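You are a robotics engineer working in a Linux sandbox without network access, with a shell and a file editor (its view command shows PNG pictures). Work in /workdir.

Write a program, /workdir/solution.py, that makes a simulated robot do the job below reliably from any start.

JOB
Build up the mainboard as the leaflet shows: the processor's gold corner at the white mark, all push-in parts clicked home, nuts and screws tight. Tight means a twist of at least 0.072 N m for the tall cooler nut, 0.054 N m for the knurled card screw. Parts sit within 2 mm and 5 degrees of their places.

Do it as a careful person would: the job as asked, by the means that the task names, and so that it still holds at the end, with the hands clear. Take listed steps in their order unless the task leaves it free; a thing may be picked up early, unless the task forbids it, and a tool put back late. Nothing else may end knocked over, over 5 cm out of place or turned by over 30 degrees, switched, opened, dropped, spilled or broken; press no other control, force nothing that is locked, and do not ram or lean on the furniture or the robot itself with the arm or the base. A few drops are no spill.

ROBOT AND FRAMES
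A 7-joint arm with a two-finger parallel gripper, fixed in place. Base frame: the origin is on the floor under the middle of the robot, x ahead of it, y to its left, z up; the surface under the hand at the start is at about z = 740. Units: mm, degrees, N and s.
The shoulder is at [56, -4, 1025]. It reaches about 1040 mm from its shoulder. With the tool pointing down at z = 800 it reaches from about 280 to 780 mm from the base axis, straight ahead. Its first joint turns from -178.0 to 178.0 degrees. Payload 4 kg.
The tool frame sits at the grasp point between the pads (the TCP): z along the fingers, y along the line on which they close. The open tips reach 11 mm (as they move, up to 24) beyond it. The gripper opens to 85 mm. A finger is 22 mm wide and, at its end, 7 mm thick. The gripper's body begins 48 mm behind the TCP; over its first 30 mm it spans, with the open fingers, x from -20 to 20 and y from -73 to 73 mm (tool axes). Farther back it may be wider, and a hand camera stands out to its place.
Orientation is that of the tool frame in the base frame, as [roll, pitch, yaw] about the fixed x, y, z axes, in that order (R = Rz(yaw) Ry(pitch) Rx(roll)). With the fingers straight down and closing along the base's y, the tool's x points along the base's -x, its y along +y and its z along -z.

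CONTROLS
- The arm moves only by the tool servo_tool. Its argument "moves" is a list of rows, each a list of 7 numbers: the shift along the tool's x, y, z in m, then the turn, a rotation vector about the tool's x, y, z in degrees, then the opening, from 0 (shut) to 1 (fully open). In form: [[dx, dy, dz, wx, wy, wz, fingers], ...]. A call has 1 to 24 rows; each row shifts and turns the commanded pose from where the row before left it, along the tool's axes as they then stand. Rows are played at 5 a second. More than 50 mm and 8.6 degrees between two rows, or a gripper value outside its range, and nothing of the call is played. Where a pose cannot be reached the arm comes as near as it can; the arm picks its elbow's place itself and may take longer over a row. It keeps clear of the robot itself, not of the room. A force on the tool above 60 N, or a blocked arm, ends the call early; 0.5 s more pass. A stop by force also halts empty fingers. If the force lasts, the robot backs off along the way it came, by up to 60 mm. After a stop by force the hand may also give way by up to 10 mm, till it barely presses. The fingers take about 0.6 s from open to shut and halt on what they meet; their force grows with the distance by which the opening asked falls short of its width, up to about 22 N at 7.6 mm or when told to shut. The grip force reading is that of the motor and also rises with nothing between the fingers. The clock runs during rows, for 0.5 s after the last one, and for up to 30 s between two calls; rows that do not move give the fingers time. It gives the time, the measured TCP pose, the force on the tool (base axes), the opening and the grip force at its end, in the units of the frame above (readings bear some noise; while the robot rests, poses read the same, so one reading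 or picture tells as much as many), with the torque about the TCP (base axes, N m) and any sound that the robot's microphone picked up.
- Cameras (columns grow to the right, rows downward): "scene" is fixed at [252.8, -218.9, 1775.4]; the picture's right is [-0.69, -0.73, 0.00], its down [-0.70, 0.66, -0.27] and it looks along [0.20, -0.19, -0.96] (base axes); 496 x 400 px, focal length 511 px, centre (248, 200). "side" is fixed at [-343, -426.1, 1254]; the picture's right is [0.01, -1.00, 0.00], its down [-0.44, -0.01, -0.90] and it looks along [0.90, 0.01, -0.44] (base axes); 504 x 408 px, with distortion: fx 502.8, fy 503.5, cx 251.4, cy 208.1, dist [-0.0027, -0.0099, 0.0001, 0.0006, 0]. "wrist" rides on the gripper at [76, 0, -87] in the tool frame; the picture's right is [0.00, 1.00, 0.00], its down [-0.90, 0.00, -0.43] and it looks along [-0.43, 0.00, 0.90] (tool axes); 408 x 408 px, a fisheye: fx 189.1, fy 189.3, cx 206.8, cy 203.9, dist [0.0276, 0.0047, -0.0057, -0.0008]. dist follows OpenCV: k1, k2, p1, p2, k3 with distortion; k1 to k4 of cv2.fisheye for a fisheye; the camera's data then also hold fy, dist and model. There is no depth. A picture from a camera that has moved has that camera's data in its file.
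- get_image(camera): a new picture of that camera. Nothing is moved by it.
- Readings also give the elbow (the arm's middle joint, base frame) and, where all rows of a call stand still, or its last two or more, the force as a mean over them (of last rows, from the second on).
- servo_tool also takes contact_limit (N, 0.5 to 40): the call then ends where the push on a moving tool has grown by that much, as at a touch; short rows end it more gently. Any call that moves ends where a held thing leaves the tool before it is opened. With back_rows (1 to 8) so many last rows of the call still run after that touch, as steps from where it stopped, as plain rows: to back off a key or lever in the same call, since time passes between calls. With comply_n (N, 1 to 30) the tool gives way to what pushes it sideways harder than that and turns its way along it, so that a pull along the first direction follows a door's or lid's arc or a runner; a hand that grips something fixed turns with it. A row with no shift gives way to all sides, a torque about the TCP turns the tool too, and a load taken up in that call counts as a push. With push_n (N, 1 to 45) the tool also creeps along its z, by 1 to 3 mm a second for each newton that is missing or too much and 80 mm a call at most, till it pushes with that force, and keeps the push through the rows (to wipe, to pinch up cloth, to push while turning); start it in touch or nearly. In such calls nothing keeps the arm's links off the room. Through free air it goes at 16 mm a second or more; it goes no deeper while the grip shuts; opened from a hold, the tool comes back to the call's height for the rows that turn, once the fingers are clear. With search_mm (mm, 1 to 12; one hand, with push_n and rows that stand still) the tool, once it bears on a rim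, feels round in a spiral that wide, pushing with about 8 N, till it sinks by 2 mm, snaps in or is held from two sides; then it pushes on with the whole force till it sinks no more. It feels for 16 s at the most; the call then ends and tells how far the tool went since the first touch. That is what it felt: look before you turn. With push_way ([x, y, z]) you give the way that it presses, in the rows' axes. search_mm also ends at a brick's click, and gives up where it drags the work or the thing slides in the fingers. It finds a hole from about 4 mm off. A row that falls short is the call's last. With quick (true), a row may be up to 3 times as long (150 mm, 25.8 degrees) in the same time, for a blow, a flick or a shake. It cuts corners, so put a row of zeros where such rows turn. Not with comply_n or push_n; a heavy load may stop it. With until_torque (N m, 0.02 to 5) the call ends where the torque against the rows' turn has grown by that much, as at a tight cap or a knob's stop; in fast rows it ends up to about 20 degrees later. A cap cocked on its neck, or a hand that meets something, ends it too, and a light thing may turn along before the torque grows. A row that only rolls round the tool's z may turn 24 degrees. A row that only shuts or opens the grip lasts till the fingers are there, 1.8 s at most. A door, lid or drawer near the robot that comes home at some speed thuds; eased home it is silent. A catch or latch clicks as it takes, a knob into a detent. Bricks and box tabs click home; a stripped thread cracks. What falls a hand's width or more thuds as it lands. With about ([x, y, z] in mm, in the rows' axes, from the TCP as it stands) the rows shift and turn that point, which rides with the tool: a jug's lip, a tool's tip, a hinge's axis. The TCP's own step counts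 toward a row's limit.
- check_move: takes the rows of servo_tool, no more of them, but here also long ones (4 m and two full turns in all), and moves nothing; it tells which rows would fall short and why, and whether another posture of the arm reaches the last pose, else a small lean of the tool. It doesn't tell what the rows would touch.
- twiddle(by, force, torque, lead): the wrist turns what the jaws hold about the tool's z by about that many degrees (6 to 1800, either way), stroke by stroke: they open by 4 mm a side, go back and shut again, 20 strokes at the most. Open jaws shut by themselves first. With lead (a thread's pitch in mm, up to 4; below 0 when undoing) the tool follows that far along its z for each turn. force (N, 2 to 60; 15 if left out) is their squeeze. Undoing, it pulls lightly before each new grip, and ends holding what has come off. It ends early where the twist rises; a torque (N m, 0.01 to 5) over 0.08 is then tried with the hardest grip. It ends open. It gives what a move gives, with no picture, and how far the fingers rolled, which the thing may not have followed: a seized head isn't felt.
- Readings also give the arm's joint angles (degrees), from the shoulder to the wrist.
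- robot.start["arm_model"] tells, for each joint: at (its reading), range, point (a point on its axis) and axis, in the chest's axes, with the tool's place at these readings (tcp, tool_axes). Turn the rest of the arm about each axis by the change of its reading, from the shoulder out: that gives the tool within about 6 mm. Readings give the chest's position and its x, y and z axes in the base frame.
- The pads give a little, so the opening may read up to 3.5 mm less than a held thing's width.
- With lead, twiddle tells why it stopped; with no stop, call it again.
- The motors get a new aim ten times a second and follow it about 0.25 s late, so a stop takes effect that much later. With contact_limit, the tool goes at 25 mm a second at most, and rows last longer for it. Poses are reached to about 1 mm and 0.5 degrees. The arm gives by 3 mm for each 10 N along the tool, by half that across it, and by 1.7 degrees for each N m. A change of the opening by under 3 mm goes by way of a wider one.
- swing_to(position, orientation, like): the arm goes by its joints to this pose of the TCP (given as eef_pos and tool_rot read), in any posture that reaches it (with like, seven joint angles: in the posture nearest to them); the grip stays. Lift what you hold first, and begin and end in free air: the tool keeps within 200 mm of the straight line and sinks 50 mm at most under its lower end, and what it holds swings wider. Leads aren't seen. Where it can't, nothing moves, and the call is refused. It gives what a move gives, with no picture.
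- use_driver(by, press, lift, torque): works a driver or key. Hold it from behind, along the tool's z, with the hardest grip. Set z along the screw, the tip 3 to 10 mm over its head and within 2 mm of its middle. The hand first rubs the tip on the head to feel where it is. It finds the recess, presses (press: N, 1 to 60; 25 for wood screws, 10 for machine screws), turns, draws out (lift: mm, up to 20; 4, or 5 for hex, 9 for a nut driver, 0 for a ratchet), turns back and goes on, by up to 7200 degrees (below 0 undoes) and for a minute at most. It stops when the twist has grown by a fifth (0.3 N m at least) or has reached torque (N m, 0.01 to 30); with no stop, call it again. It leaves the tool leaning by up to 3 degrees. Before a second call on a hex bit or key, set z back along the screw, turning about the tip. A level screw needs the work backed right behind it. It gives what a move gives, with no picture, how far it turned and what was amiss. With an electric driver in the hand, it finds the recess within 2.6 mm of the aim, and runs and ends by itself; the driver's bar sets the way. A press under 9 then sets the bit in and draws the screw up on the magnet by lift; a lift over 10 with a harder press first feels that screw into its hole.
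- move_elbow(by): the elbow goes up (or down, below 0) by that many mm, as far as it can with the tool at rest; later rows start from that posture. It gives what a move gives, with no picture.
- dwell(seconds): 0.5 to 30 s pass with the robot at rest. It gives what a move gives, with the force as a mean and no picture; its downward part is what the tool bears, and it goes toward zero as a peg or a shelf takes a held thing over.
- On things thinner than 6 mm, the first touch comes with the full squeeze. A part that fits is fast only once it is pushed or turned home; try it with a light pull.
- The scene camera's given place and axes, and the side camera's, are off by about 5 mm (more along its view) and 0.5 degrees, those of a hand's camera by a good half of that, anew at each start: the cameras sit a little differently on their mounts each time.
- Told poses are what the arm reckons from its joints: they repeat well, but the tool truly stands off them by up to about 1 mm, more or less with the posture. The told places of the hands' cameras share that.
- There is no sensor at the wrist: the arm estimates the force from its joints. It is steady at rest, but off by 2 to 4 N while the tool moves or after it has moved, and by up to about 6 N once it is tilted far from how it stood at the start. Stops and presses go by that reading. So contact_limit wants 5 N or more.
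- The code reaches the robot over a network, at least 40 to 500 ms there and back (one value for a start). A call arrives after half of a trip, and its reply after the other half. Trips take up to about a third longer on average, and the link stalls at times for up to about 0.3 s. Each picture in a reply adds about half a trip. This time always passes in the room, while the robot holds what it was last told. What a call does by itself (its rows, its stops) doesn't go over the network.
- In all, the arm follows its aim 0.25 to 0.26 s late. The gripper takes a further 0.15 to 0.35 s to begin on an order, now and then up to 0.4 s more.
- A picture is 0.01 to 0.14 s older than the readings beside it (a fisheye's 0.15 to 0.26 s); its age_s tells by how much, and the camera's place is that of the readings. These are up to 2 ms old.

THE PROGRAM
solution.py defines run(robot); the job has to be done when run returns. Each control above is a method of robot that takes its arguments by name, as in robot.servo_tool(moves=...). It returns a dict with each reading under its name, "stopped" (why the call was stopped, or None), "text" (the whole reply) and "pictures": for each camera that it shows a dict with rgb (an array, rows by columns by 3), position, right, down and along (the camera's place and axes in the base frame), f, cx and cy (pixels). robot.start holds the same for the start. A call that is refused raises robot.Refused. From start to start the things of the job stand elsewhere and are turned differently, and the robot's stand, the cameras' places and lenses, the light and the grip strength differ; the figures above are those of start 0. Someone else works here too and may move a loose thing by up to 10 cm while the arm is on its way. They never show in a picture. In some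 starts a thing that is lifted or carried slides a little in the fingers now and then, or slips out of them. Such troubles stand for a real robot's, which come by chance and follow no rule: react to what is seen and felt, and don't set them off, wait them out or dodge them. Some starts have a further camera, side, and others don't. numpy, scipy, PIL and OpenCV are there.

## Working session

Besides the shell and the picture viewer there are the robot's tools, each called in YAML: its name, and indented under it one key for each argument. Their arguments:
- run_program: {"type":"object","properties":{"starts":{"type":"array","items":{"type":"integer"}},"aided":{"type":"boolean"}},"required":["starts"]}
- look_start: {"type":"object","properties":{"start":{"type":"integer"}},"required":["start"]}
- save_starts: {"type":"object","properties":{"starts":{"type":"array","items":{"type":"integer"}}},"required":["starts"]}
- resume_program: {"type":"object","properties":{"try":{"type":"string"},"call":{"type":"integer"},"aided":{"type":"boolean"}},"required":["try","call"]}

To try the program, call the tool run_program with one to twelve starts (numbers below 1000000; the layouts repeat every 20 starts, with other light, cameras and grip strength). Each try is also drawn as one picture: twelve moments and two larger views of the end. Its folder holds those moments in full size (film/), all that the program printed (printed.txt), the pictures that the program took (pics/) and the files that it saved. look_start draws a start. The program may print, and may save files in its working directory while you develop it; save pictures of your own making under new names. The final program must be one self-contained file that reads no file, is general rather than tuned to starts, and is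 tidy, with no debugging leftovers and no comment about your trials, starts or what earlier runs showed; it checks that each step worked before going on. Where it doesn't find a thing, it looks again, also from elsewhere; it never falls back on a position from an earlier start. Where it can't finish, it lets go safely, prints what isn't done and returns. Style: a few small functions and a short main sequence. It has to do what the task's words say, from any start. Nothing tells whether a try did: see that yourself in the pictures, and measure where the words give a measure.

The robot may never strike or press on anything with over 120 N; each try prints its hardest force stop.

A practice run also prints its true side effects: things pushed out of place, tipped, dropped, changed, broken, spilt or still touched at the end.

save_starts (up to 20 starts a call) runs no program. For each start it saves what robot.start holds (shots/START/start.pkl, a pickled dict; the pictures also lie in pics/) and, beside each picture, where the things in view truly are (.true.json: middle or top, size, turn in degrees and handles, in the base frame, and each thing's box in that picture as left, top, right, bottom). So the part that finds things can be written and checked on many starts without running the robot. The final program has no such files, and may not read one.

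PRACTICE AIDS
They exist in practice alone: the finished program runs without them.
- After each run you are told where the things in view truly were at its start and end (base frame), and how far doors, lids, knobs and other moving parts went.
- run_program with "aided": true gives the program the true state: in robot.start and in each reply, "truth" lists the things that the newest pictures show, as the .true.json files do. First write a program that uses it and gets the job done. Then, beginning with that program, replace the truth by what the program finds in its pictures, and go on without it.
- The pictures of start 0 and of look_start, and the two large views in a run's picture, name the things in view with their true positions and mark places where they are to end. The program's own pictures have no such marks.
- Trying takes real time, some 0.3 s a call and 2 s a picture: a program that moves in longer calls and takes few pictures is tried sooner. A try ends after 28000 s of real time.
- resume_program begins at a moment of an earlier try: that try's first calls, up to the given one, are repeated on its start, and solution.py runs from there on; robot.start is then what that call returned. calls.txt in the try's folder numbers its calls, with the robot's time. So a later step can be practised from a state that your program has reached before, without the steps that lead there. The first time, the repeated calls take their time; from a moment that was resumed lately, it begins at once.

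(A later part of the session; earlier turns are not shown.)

```bash
cd /workdir; ls; wc -l src/*.py; cat src/h_act.py
```

```text
__pycache__
log.txt
pics
runs
shots
solution.py
src
src_ctx6
src_ctx7
src_run15
src_run16
src_run18
src_run22
start0
w
   250 src/a_geometry.py
   132 src/b_shapes.py
   181 src/b_with_kinds.py
   326 src/c_vision.py
   146 src/d_arm.py
   189 src/e_world.py
   303 src/f_find.py
   271 src/g_plan.py
   311 src/h_act.py
  2109 total
# ---------------------------------------------------------------- moving the parts

def let_go(world, access):
    arm = world.arm
    arm.grip(access.opening)
    arm.held = None
    arm.glide(pose(-access.way) @ arm.aim)


def set_aside(world, reason):
    """Carries the held part to a free place, to be let go and looked at there."""
    world.travel(clearing(world))
    raise Trouble(f'the {world.arm.held[0].name} {reason}')


def close_on(world, part, pick, tool):
    """Brings the open fingers to the tool pose and shuts them on the part; on a thin one, with their tips pressed down."""
    arm, grasp = world.arm, pick.grasp
    lacking = 4.7 - contact(part.shape, grasp.tool @ pose(tip(grasp.width) * Z))[2] + 0.5 * min(len(part.missed), 2)
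    part.missed += (grasp,)
    arm.glide(pose(-pick.way) @ tool)
    arm.correct()
    idle = arm.force
    if arm.glide(tool, contact_limit=9) or norm(arm.force - idle) < 4 and arm.glide(tool, contact_limit=9):
        arm.correct()
    if norm((arm.tcp - tool)[:3, 3]) < 3.5:
        if part.kind.thin and lacking > 0.3:
            arm.grip(min(grasp.width + 3.5, pick.opening))
            arm.glide(tool @ pose(min(lacking, 3) * Z))
        arm.grip(0)
    flipped = part.kind.thin and arm.width < 5.5
    if arm.empty() or abs(arm.width - grasp.width) > (3 if grasp in part.kind.grasps else 10) and not flipped:
        let_go(world, pick)
        raise Trouble(f'the hand missed the {part.name}')
    off = inv(arm.tcp) @ part.pose @ grasp.tool
    arm.held, part.state = (part, pose(off[:3, 3] * (X + Z), turn_of(off) * Y) @ inv(grasp.tool)), 'loose'


def lift(arm):
    """Raises the hand a little, rocking it gently where it is caught; tells whether it came free."""
    top = arm.aim[2, 3] + 25
    for attempt in range(12):
        if arm.glide(pose((top - arm.aim[2, 3]) * Z) @ arm.aim, contact_limit=15) or not arm.reply['stopped']:
            return True
        side = carry(spin(Z, 90 * attempt), X)
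        arm.glide(nudged(arm.aim, 4 * side, 6 * np.cross(Z, side)), contact_limit=15)
    return False


def pick_up(world, part, pick, wary):
    """Grasps and lifts the part; declines if a last look shows that it lies otherwise than planned."""
    arm = world.arm
    arm.opening = pick.opening
    world.travel(arm.within_reach(pose(30 * Z - pick.way) @ pick.tool))
    if not confirm(world, part, [world.snap()]) and wary:
        raise Trouble(f'the {part.name} is not where it was')
    bed_down(world, part)
    if gap_between(part.shape, part.pose, pick.frame) > 3:
        return False
    change = part.pose @ inv(pick.frame)
    close_on(world, part, pick, change @ pick.tool)
    for tool in pick.out:
        arm.glide(change @ tool, contact_limit=20)
    if not lift(arm):
        raise Trouble(f'the {part.name} is caught')
    if not arm.empty():
        part.missed = part.sought = ()
        if arm.width < pick.grasp.width - 10:
            set_aside(world, 'turned in the fingers')
    return True


def look_at_held(world, view):
    """Measures how the part sits in the fingers; tells how far it has slid or swung there."""
    arm, tcp, (part, in_hand) = world.arm, world.arm.tcp, world.arm.held
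    if arm.empty():
        raise Trouble(f'the {part.name} is no longer in the hand')
    part.pose, pads, tries = tcp @ in_hand, pose((tip(arm.width) - 5) * Z), []
    sideways, outward, pivot = (4, 0.5, 0.5) if np.ptp(carry(in_hand, part.shape.hull)[:, 2]) < 7 else (1.5, 4, 8)
    slips = [pose(*rng.normal(size=(2, 3)) * ((4, 0, outward), (0, pivot, 0))) for _ in range(10)]
    swings = [pads @ spin(Y, angle) @ inv(pads) for angle in range(-48, 49, 6) if pivot > 1 and part.shape.radius > 30]
    for attempt, slip in enumerate([np.eye(4)] * 2 + slips + swings):
        slack = (sideways, 0.3, outward, 0.5, pivot, 0.5) if attempt else (0.6, 0.3, 0.45, 0.5, pivot / 5, 0.5)
        seen = part.at(tcp @ slip @ in_hand)
        match = fit(seen, [view], world.others(part), slack, (8, 4, 2, 1.5), tcp[:3, :3])
        slide = gap_between(part.shape, seen.pose, part.pose)
        tries.append((match - min(slide, 10) / 200, slide, seen.pose))
        if match > (0.23 if swings else 0.2) and slide < 2:
            break
    match, slide, frame = max(tries, key=lambda tried: tried[0])
    if match < 0.19:
        return 0
    part.pose, arm.held = frame, (part, inv(tcp) @ frame)
    return slide


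def choose_anew(world, seat):
    """Where the held part can go next, as it now sits in the fingers."""
    part, in_hand = world.arm.held
    put = Planner(world, part, seat).destination([(0, Grasp(inv(in_hand), world.arm.width, 0))])
    return put or set_aside(world, 'hung askew in the hand')


def bring_over(world, put, seat):
    """Carries the part to just over where it goes, choosing anew if it has slid; gives the access as it is now seen."""
    arm, part = world.arm, world.arm.held[0]
    for remaining in (3, 2, 1, 0):
        height = part.kind.depths[0] if put.seat else 4
        world.travel(arm.within_reach(pose((height + 20) * Z) @ put.frame @ inv(arm.held[1])))
        view = world.snap()
        if look_at_held(world, view) < 2.5 or not remaining:
            break
        put = choose_anew(world, seat)
    anchor = world.board if put.seat else world.furniture['tray']
    seen = anchor.at(anchor.pose)
    if norm(anchor.centre() - part.centre()) < anchor.shape.radius:
        fit(seen, [view], world.others(anchor), (1, 1, 0.3, 0.05, 0.05, 0.3), (2.5, 1.5))
    put.tool = seen.pose @ inv(anchor.pose) @ put.frame @ inv(arm.held[1])
    arm.glide(pose((height + 3) * Z) @ put.tool, contact_limit=8)
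    arm.correct()
    return put


def set_down(world, part, put):
    arm = world.arm
    arm.glide(pose(0.3 * Z) @ put.tool, contact_limit=6)
    part.pose, part.views = arm.tcp @ arm.held[1], ()
    let_go(world, put)
    if not confirm(world, part, world.look_closely(part)):
        raise Trouble(f'the {part.name} did not stay where it was put')


def insert(world, part, put):
    """Feels the held part into its seat and pushes it home; tells whether it went in, and lifts it out again if not."""
    arm, kind = world.arm, part.kind

    def entered():
        off = (arm.tcp - put.tool)[:3, 3]
        return arm.latched or off[2] < kind.depths[1] and norm(off[:2]) < (2.5 if kind.twist else 8)

    arm.latched, idle = False, arm.force
    arm.glide(pose(-6 * Z) @ put.tool, contact_limit=6)
    if not arm.latched and (kind.click or kind.twist or not entered()):
        arm.push(kind.click or 8, search_mm=4)
    if kind.click and entered() and not arm.latched:
        arm.push(max(kind.click, 20))
    inside = arm.latched if 0 < kind.click < 20 else entered()
    arm.ease(idle)
    if not inside:
        arm.glide(pose(20 * Z) @ arm.aim, contact_limit=15)
    return inside


def touch_down(world, tool):
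    """Lowers the shut fingers from just over a tool pose till they touch something."""
    world.arm.opening = 0
    world.travel(pose(10 * Z) @ tool)
    world.arm.correct()
    world.arm.glide(pose(-7 * Z) @ tool, contact_limit=6)


def press(world, part):
    """Presses a part home with the tips of the shut fingers."""
    arm, top = world.arm, part.pose @ pose((part.kind.middle, 0, part.shape.high[:2, 2].max()))
    for touch in Planner(world, part).touches(top, (90, 60, 120))[:1]:
        touch_down(world, touch.tool)
        for force in (15, 28, 42):
            if not arm.latched:
                arm.push(force)
        arm.glide(pose(20 * Z) @ arm.aim)


def drag(world, part, touch, path):
    """Draws a part that can't be grasped to a freer spot, with the shut fingers on its top."""
    arm = world.arm
    touch_down(world, touch.tool)
    start = arm.aim
    arm.glide(*[pose(shift * (X + Y)) @ start for shift in path[1:]], step=4, push_n=6, push_way=(-Z @ start[:3, :3]).tolist())
    arm.settle()
    part.pose, part.views = pose((arm.tcp - start)[:3, 3] * (X + Y)) @ part.pose, ()
    arm.glide(pose(20 * Z) @ arm.aim)


def tighten(world, part):
    """Turns a nut or screw till the twist rises well past what is asked for; tells whether it did."""
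    arm = world.arm
    for _ in range(3):
        arm.read(arm.robot.twiddle(by=1300, force=15, torque=1.7 * part.kind.twist, lead=0.5))
        arm.aim = arm.tcp
        if arm.reply['stopped']:
            return 'twist' in arm.reply['stopped']
    return False


def sits(world, part):
    """Whether close pictures show the part in its seat."""
    views, seen, board = world.look_closely(part), part.at(part.pose), world.board.at(world.board.pose)
    fit(board, views, world.others(world.board), (1, 1, 1, 0.1, 0.1, 0.2), (2.5, 1.5))
    match = fit(seen, views, world.others(part), (3, 3, 3, 3, 3, 4))
    off = inv(part.pose) @ world.board.pose @ inv(board.pose) @ seen.pose
    return match > 0.25 and abs(off[:3, 3]).max() < 1.8 and norm(turn_of(off)) < 4.5 and telltales(seen, views, world.others(part)) > 0.35


def is_home(world, part):
    """Whether a part that stands in its seat is home; one that has yet to click is pressed."""
    if part.kind.click and not world.arm.latched:
        press(world, part)
    return world.arm.latched if part.kind.click else sits(world, part)


def fasten(world, part, put, seat):
    """Makes a part fast that has entered its seat, and checks that it is."""
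    part.pose, part.views = seat, ()
    tight = part.kind.twist and tighten(world, part)
    let_go(world, put)
    if not (tight if part.kind.twist else is_home(world, part)):
        raise Trouble(f'the {part.name} did not go home')
    part.state = 'seated'


def fell_into_seat(world, part, seat):
    """Whether a part that needs no turning has come to lie in its seat by itself, and is home there."""
    seen = part.pose
    goals = [goal for goal in Planner(world, part, seat).goals if gap_between(part.shape, seen, goal) < 3]
    if goals and not part.kind.twist and not part.missed:
        part.pose = goals[0]
        part.pose, part.state = (seat, 'seated') if is_home(world, part) else (seen, 'loose')
    return part.state == 'seated'


def deliver(world, part, put, seat):
    """Takes the held part into its seat, or to a rest if that was chosen or the part will not enter."""
    for remaining in (2, 1, 0, 0):
        put = bring_over(world, put, seat)
        if not put.seat:
            set_down(world, part, put)
            if remaining == 2:
                return
            raise Trouble(f'the {part.name} would not go in')
        if insert(world, part, put):
            return fasten(world, part, put, seat)
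        if not remaining:
            put, seat = choose_anew(world, None), None


def free_hand(world):
    """Lowers whatever the hand still holds till it touches, opens and rises."""
    arm, held = world.arm, world.arm.held
    arm.held = None
    arm.settle()
    if held:
        part, in_hand = held
        if not arm.empty():
            arm.glide(pose((world.level - carry(arm.tcp @ in_hand, part.shape.hull)[:, 2].min()) * Z) @ arm.aim, contact_limit=6)
        part.pose, part.views = arm.tcp @ in_hand, ()
        arm.grip(arm.width + 12)
    lift(arm)
    arm.glide(world.raised(arm.aim, 150))


def rescue(world, part):
    """Brings a part that lies awkwardly to a free place with any grasp at all, or draws it clear; if one fails, the other."""
    planner = Planner(world, part)
    pick = planner.makeshift()
    way = planner.way_out() if not pick or len(part.sought) in (3, 6, 9) else None
    if way:
        drag(world, part, *way)
    elif pick and pick_up(world, part, pick, False):
        set_aside(world, 'lay awkwardly')
    raise Trouble(f'the {part.name} could not be grasped where it lay')


def move(world, part, seat, waiting=()):
    """Moves the part into its seat, by way of rests where needed; with no seat, just out of the way of the waiting ones."""
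    mishaps, wary, world.arm.latched = 0, True, False
    for _ in range(30):
        blockers = []
        try:
            if mishaps and fell_into_seat(world, part, seat):
                return
            bed_down(world, part)
            pick, put = Planner(world, part, seat, waiting).plan()
            if not pick or len(part.missed) > 1 and mishaps % 2 == 0:
                rescue(world, part)
            blockers = pick.blockers + put.blockers + (shut_in(world, part, seat) if put.seat else [])
            if not blockers and pick_up(world, part, pick, wary):
                deliver(world, part, put, seat)
                if seat is None or part.state == 'seated':
                    return
                wary = True
        except Trouble as trouble:
            mishaps, wary = mishaps + 1, False
            if mishaps > 12:
                raise
            print(f'{trouble}; looking again')
            free_hand(world)
            find_again(world, part)
        if blockers:
            move(world, blockers[0], None, (*waiting, part))
    raise Trouble(f'the {part.name} could not be brought to its place')


def run(robot):
    world = World(robot)
    try:
        look_round(world)
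        for part, (x, y, z, yaw) in zip(world.parts, [seat for kind in PARTS for seat in kind.seats]):
            move(world, part, world.board.pose @ pose((x, y, z), yaw * Z))
    except Exception as trouble:
        print(f'Stopped: {trouble}. Not done:', ', '.join(part.name for part in world.parts if part.state != 'seated'))
    free_hand(world)
```

```bash
cd /workdir; cat src/e_world.py src/d_arm.py
```

```text
# ---------------------------------------------------------------- the work place

class World:
    """The arm, and what is known about the things round it."""

    def __init__(self, robot):
        self.arm, self.lens = Arm(robot), Lens(robot.start['pictures']['wrist'])
        self.mount, self.gain, self.level = np.eye(4), np.ones(3), 740
        self.board, self.table, self.leaflet = Thing('board', BOARD), Thing('table', None), Thing('leaflet', LEAFLET)
        self.furniture = {kind.name: Thing(kind.name, kind.shape, None, kind) for kind in FURNITURE}
        self.parts = [Thing(kind.name, kind.shape, None, kind, 'home' if kind.homes[0] and not kind.twist else 'loose')
                      for kind in PARTS for _ in kind.seats]
        self.first_views, self.first_places = [], []
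        self.things = [self.board, self.table, self.leaflet, Thing('floor', FLOOR, np.eye(4)), *self.furniture.values(), *self.parts]

    def others(self, *apart):
        return [thing for thing in self.things if thing.pose is not None and thing not in apart]

    def carried(self, tool):
        """The hand at a tool pose, and what it holds."""
        held = self.arm.held
        return [self.arm.hand().at(tool)] + ([held[0].at(tool @ held[1])] if held else [])

    def room(self, tools):
        """How far the hand and what it holds stay from everything else at these tool poses."""
        obstacles = Obstacles(self.others(self.arm.held and self.arm.held[0]))
        return min(obstacles.room(thing) for tool in tools for thing in self.carried(tool))

    def raised(self, tool, height):
        """The pose lifted till all that the arm carries is that high above the table."""
        lowest = min(carry(thing.pose, thing.shape.hull)[:, 2].min() for thing in self.carried(tool))
        return self.arm.within_reach(pose(max(self.level + height - lowest, 0) * Z) @ tool)

    def route(self, target):
        """Poses over the hand and over the target, no higher than it takes, and whether a straight move may join them."""
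        arm, routes = self.arm, []
        now, usual = np.array(arm.reply['joint angles']), arm.posture(arm.aim)[0]
        for height in range(50, 300, 15):
            start, end = self.raised(arm.aim, height), self.raised(target, height)
            path = between(start, end, 16)
            postures = [arm.posture(tool)[0] for tool in path]
            straight = (all(angles is not None for angles in postures) and abs(np.diff(postures, axis=0)).max() < 20
                        and abs(postures[0] - now).max() < 25)
            if not straight:
                first = now if postures[0] is None or usual is None else now + postures[0] - usual
                path = [arm.tool_at(angles) for angles in np.linspace(first, postures[-1], 16)]
            routes.append((self.room(path), start, end, straight))
            if routes[-1][0] > 15:
                break
        return max(routes, key=lambda route: route[0])[1:]

    def travel(self, target):
        """Up, across and down to the target."""
        arm = self.arm
        for attempt in range(3):
            start, end, straight = self.route(target)
            if straight and not attempt:
                arrived = arm.glide(start, end, target, step=25 if arm.held else 45)
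            else:
                arm.glide(start)
                arrived = not arm.reply['stopped'] and arm.swing(end) and arm.glide(target)
            if arrived:
                return
            if arm.reply['stopped']:
                break
            arm.settle()
        raise Trouble('the arm did not get where it was sent')

    def snap(self):
        self.arm.settle()
        picture = self.arm.robot.get_image(camera='wrist')['pictures']['wrist']
        return View(picture, self.arm.hand(), self.lens, self.mount, self.gain)

    def look(self, point, yaw, distance, tilt=0):
        """A picture of a point from that far above it, the camera facing `yaw` from the fingers."""
        tool = pointing_down(yaw) @ spin(Y, tilt)
        tool[:3, 3] = point - tool[:3, :3] @ (CAMERA + distance * Z)
        while self.room([self.arm.within_reach(tool)]) < 20:
            tool[2, 3] += 15
        self.travel(self.arm.within_reach(tool))
        return self.snap()

    def bearing(self, point):
        return np.degrees(np.arctan2(*(point - self.arm.shoulder)[1::-1]))

    def look_closely(self, thing):
        point = thing.centre()
        return [self.look(point, self.bearing(point) + turn, 135 + thing.shape.radius / 2, -32) for turn in (-75, 75)]

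    def spots(self, middle, radius, count=30000):
        """Random spots just above the table, round a point."""
        spots = np.c_[rng.uniform(-radius, radius, (count, 2)) + middle[:2], self.level + rng.uniform(5, 35, count)]
        return spots[norm(spots[:, :2] - middle[:2], axis=1) < radius]


def guess_gain(rgb):
    """A first white balance, from all that has the hue of the table."""
    rgb = rgb.reshape(-1, 3).astype(float)
    wood = (rgb[:, 0] > 100) & (rgb[:, 0] > 1.1 * rgb[:, 1]) & (rgb[:, 0] > 1.45 * rgb[:, 2])
    return PAINTS['wood'][1] / np.median(rgb[wood], axis=0) * 1.1 if wood.sum() > 500 else np.ones(3)


def find_board(world):
    """Looks for the board where the first picture suggests it, and then all round the robot."""
    arm, board = world.arm, world.board
    picture = arm.reply['pictures']['wrist']
    world.gain = guess_gain(picture['rgb'])
    view = View(picture, arm.hand(), world.lens, world.mount, world.gain)
    spots = world.spots(arm.shoulder, 900)
    hint = np.median(Finder(BOARD, [view], []).guesses(spots, [np.eye(4)])[:, :3, 3], axis=0)
    for yaw in world.bearing(hint) + np.array([0, -45, 45, -90, 90]):
        view = world.look(carry(spin(Z, yaw), (540, 0, world.level)) + arm.shoulder * (X + Y), yaw, 420)
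        world.gain = guess_gain(view.rgb)
        view.correct(world.mount, world.gain)
        finder = Finder(BOARD, [view], [])
        board.pose = finder.climb(finder.guesses(spots, [pose(world.level * Z)]), (30, 30, 0, 0, 0, 15))[0]
        if fit(board, [view], [], (10, 10, 5, 0.5, 0.5, 3)) > 0.22 and finder.rate(board.pose[None])[1][0] > 5000:
            return view
    raise Trouble('the board was not found')


def survey(world):
    """Pictures of the whole work place, and of the board from all sides."""
    def look(x, y, turn, distance, tilt=0):
        return world.look(carry(world.board.pose, (x, y, 0)), yaw_of(world.board.pose) + 90 + turn, distance, tilt)
    views = [look(0, -10, -90, 230, -20), look(0, -10, 90, 230, -20)]
    views += [look(x, -130, 0, 280) for x in (310, 110, -110, -310)]
    views += [look(x, 120, 0, 280, 10) for x in (-310, -110, 110, 310)]
    return views + [look(x, y, turn, 160, -20) for x, y, turn in ((60, 50, -90), (-60, 50, -90), (-60, -50, 90), (60, -50, 90))]


def adjust(world, views):
    """Moves the camera on the hand, and the board, till the board's edges and the finger pads fit in all the views."""
    board, drift = world.board, np.zeros(12)
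    stiffness = np.diag(1 / np.square([4, 4, 4, 0.5, 0.5, 0.5, 10, 10, 1, 0.01, 0.01, 3]))
    for reach in (14, 8, 5, 2.5, 1.5, 1.5):
        edges, slopes, centre = [], [], board.centre()
        for view in views[:4 if reach > 3 else None]:
            found = [find_edges(view, board, [], reach), find_edges(view, Thing('pads', PADS, view.hand.pose), [], reach)]
            for seen, on_board in zip(found[:1 + (reach < 2)], (1, 0)):
                edges.append(seen)
                slopes.append(np.c_[-seen.slopes(view.eye) @ np.kron(np.eye(2), view.pose[:3, :3]), on_board * seen.slopes(centre)])
        change = solve(edges, slopes, stiffness, drift, reach)[0]
        drift += change
        world.mount = world.mount @ pose(change[:3], change[3:6])
        board.pose = pose(centre + change[6:9], change[9:]) @ pose(-centre) @ board.pose
        for view in views:
            view.correct(world.mount, world.gain)


def calibrate(world, views):
    """Finds the camera's true place and the board's pose; only then do the first two views, from the sides, agree with the rest."""
    first = pose((*world.board.pose[:2, 3], world.level), Z * yaw_of(world.board.pose))
    for scatter in (0, *[3] * 11):
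        world.mount, world.board.pose = pose(rng.normal(0, scatter, 3)), first
        for view in views:
            view.correct(world.mount, world.gain)
        adjust(world, views)
        agreements = [agreement(world.board, [view], []) for view in views]
        if min(agreements[:2]) > 0.75 * np.median(agreements[2:]):
            world.level = world.board.pose[2, 3]
            return
    raise Trouble('the pictures of the board do not agree with each other')


def measure_table(world, views):
    """The table reaches as far as wood is seen; the leaflet stands where the wood ends behind the board."""
    steps = np.arange(-600, 600, 4)
    grid = np.dstack([*np.meshgrid(steps, steps), np.zeros((len(steps),) * 2)])
    votes = []
    for view in views:
        where = view.index(carry(world.board.pose, grid))
        shown = view.render([world.board])[0][where] > 5000
        votes.append(shown * np.sign(paint_odds()[colour_code(view.image).ravel()[where], list(PAINTS).index('wood')] - 1))
    wood = np.sign(np.sum(votes, axis=0))
    left, front = (steps[np.cumsum(near.clip(-0.2, 1).sum(0)).argmin() + 1] for near in (wood[100:190], wood[:150, 60:240].T))
    world.table.shape, world.table.pose = Shape(box('wood', left, 600, front, 600, -25, 0), step=20), world.board.pose
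    fit(world.table, views, world.others(world.table), (10, 10, 0.1, 0.01, 0.01, 0.3), (8, 4, 2))
    lines = []
    for yaw in np.arange(-40, 41, 1.5):
        along, behind = np.moveaxis(carry(spin(Z, -yaw), grid[90:211, 90:211])[..., :2], 2, 0)
        stencil = (abs(along) < 210) * (abs(behind) < 25) * -np.sign(behind)
        match = cv2.filter2D(wood, -1, stencil) * (grid[..., 1] > 160)
        lines.append((match.max(), yaw, match.argmax()))
    _, yaw, place = max(lines)
    world.leaflet.pose = world.board.pose @ pose(grid.reshape(-1, 3)[place], yaw * Z) @ spin(X, -28.4)
    fit(world.leaflet, views, world.others(world.leaflet), (20, 10, 0.1, 0.05, 0.05, 3), (12, 6, 3))


# ---------------------------------------------------------------- the arm

UPPER_ARM, FOREARM, WRIST = 420.8, 314.3, 309.5


def pointing_down(yaw):
    """The tool straight down, with the camera on the side that `yaw` points to."""
    return spin(Z, yaw + 180) @ spin(Y, 180)


class Arm:
    """Keeps the pose that the arm was last told, what it last read, and the held part with its pose in the hand."""

    def __init__(self, robot):
        self.robot, self.opening, self.latched, self.held = robot, OPEN, False, None
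        self.shoulder = np.add(robot.start['chest position'], robot.start['arm_model']['point'][0] * (X + Y))
        self.read(robot.start)
        self.aim = self.tcp

    def read(self, reply):
        self.reply, self.width, self.force = reply, reply['grip_width'], np.array(reply['ft_force'])
        self.tcp = pose(reply['eef_pos'])
        self.tcp[:3, :3] = Rotation.from_euler('xyz', reply['tool_rot'], degrees=True).as_matrix()
        for sound in re.findall('snap|pop', ' '.join(re.findall('heard:.*', reply['text']))):
            self.latched = sound == 'snap'
        self.emptied = 'left the tool' in str(reply.get('stopped'))
        if self.emptied and self.held:
            raise Trouble(f'the {self.held[0].name} slipped out of the hand')

    def posture(self, tool):
        """The joint angles for a tool pose with the elbow up, and how awkward they are: infinite out of reach."""
        wrist = tool[:3, 3] - WRIST * tool[:3, 2] - self.shoulder
        reach = norm(wrist)
        if not 290 < reach < UPPER_ARM + FOREARM - 4 or wrist[2] < 0 and norm(wrist[:2]) < 300:
            return None, np.inf
        elbow = np.arccos((reach ** 2 - UPPER_ARM ** 2 - FOREARM ** 2) / (2 * UPPER_ARM * FOREARM))
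        lean = np.arccos(wrist[2] / reach) - np.arcsin(FOREARM * np.sin(elbow) / reach)
        swing, lean, elbow = np.degrees([np.arctan2(wrist[1], wrist[0]), lean, elbow])
        rest = (spin(Z, swing) @ spin(Y, lean + elbow))[:3, :3].T @ tool[:3, :3] * (-1, -1, 1)
        roll, bend, twist = np.degrees([np.arctan2(rest[1, 2], rest[0, 2]), np.arccos(rest[2, 2].clip(-1, 1)),
                                        np.arctan2(rest[2, 1], -rest[2, 0])])
        if abs(roll) > 125:
            roll, bend, twist = roll - 180 * np.sign(roll), -bend, twist - 180 * np.sign(twist)
        if abs(bend) > 110 or abs(twist) > 160:
            return None, np.inf
        strain = max(abs(twist) - 100, 0) / 30 + max(25 - abs(bend), 0) / 10 + max(abs(bend) - 95, 0) / 10 + max(reach - 715, 0) / 14
        return np.array([swing, lean, 0, elbow, -roll, bend, -twist]), strain

    def eased(self, tool, limit):
        """The pose, leant outward by up to `limit` degrees where the arm is at full stretch, and how awkward it is."""
        if norm(tool[:3, 3] - WRIST * tool[:3, 2] - self.shoulder) < 718:
            return tool, self.posture(tool)[1]
        axis = unit(np.cross(tool[:3, 3] - self.shoulder, Z))
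        leant = [nudged(tool, 0, axis * angle) for angle in range(limit + 1)]
        costs = [self.posture(option)[1] + angle for angle, option in enumerate(leant)]
        return leant[np.argmin(costs)], min(costs)

    def tool_at(self, angles):
        tool = pose(self.shoulder)
        for roll, bend, length in zip(angles[0:6:2] * (1, -1, -1), angles[1:6:2], (UPPER_ARM, FOREARM, WRIST)):
            tool = tool @ spin(Z, roll) @ spin(Y, bend) @ pose(length * Z)
        return tool @ spin(Z, 180 - angles[6])

    def play(self, rows, **options):
        for first in range(0, len(rows), 24):
            self.read(self.robot.servo_tool(moves=rows[first:first + 24], **options))
            if self.reply['stopped']:
                break

    def glide(self, *targets, step=45, **options):
        """Straight moves through the targets; tells whether the last was reached."""
        rows = []
        for target in targets:
            shift, turn = target[:3, 3] - self.aim[:3, 3], turn_of(inv(self.aim) @ target)
            count = int(max(norm(shift) / step, norm(turn) / 8)) + 1
            for n in range(count):
                axes = (self.aim @ pose(turn=turn * n / count))[:3, :3]
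                rows.append([*map(float, shift @ axes / count / 1000), *map(float, turn / count), float(self.opening / OPEN)])
            self.aim = target
        self.play(rows, **options)
        arrived = not self.reply['stopped'] and norm((self.tcp - self.aim)[:3, 3]) < 6
        if not arrived:
            self.aim = self.tcp
        return self.glide(*targets, step=step, **options) if self.emptied else arrived

    def swing(self, target):
        """A move by the joints, in short stages, which also sets the elbow up again; tells whether it went through."""
        now, goal = self.reply['joint angles'], self.posture(target)[0]
        stages = np.linspace(now, goal, int(abs(goal - now)[:6].max() / 45) + 2)[1:]
        for angles, tool in zip(stages, [*map(self.tool_at, stages[:-1]), target]):
            turn = Rotation.from_matrix(tool[:3, :3]).as_euler('xyz', degrees=True)
            try:
                self.read(self.robot.swing_to(position=tool[:3, 3].tolist(), orientation=turn.tolist(), like=angles.tolist()))
                self.aim = tool
            except self.robot.Refused:
                self.glide(tool)
            if self.reply['stopped']:
                return False
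        return True

    def grip(self, opening):
        self.opening = min(max(opening, 0), OPEN)
        self.play([[0, 0, 0, 0, 0, 0, float(self.opening / OPEN)]] * 3)

    def empty(self):
        return self.width < self.opening + 0.7

    def settle(self):
        self.read(self.robot.dwell(seconds=0.5))
        self.aim = self.tcp

    def correct(self):
        """Takes out what the arm still lacks of its aim."""
        target = self.aim
        self.settle()
        if norm((self.tcp - target)[:3, 3]) > 0.5:
            self.glide(target)

    def push(self, force, **options):
        down = (-Z @ self.tcp[:3, :3]).tolist()
        self.play([[0, 0, 0, 0, 0, 0, float(self.opening / OPEN)]] * 6, push_n=force, push_way=down, **options)
        self.aim = self.tcp

    def ease(self, idle):
        """Gives way till the force is back at what it read in free air."""
        self.settle()
        axes = self.tcp[:3, :3]
        if norm(self.force - idle) > 3:
            self.glide(pose(axes @ ((self.force - idle) @ axes * (0.15, 0.15, 0.3))) @ self.aim)

    def hand(self):
        return Thing('hand', hand(round(self.width)), self.tcp)

    def within_reach(self, tool):
        """The pose itself, or else one leant outward or shifted toward or away from the robot that the arm reaches with ease."""
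        outward = unit((tool[:3, 3] - WRIST * tool[:3, 2] - self.shoulder) * (X + Y))
        best, least = tool, 60 * self.posture(tool)[1]
        for shift, lean in itertools.product(sorted(range(-400, 200, 10), key=abs), (0, 2, 4, 7)):
            if abs(shift) + lean < least:
                option = nudged(tool, outward * shift, np.cross(outward, Z) * lean)
                cost = 60 * self.posture(option)[1] + abs(shift) + lean
                if cost < least:
                    best, least = option, cost
        return best
```

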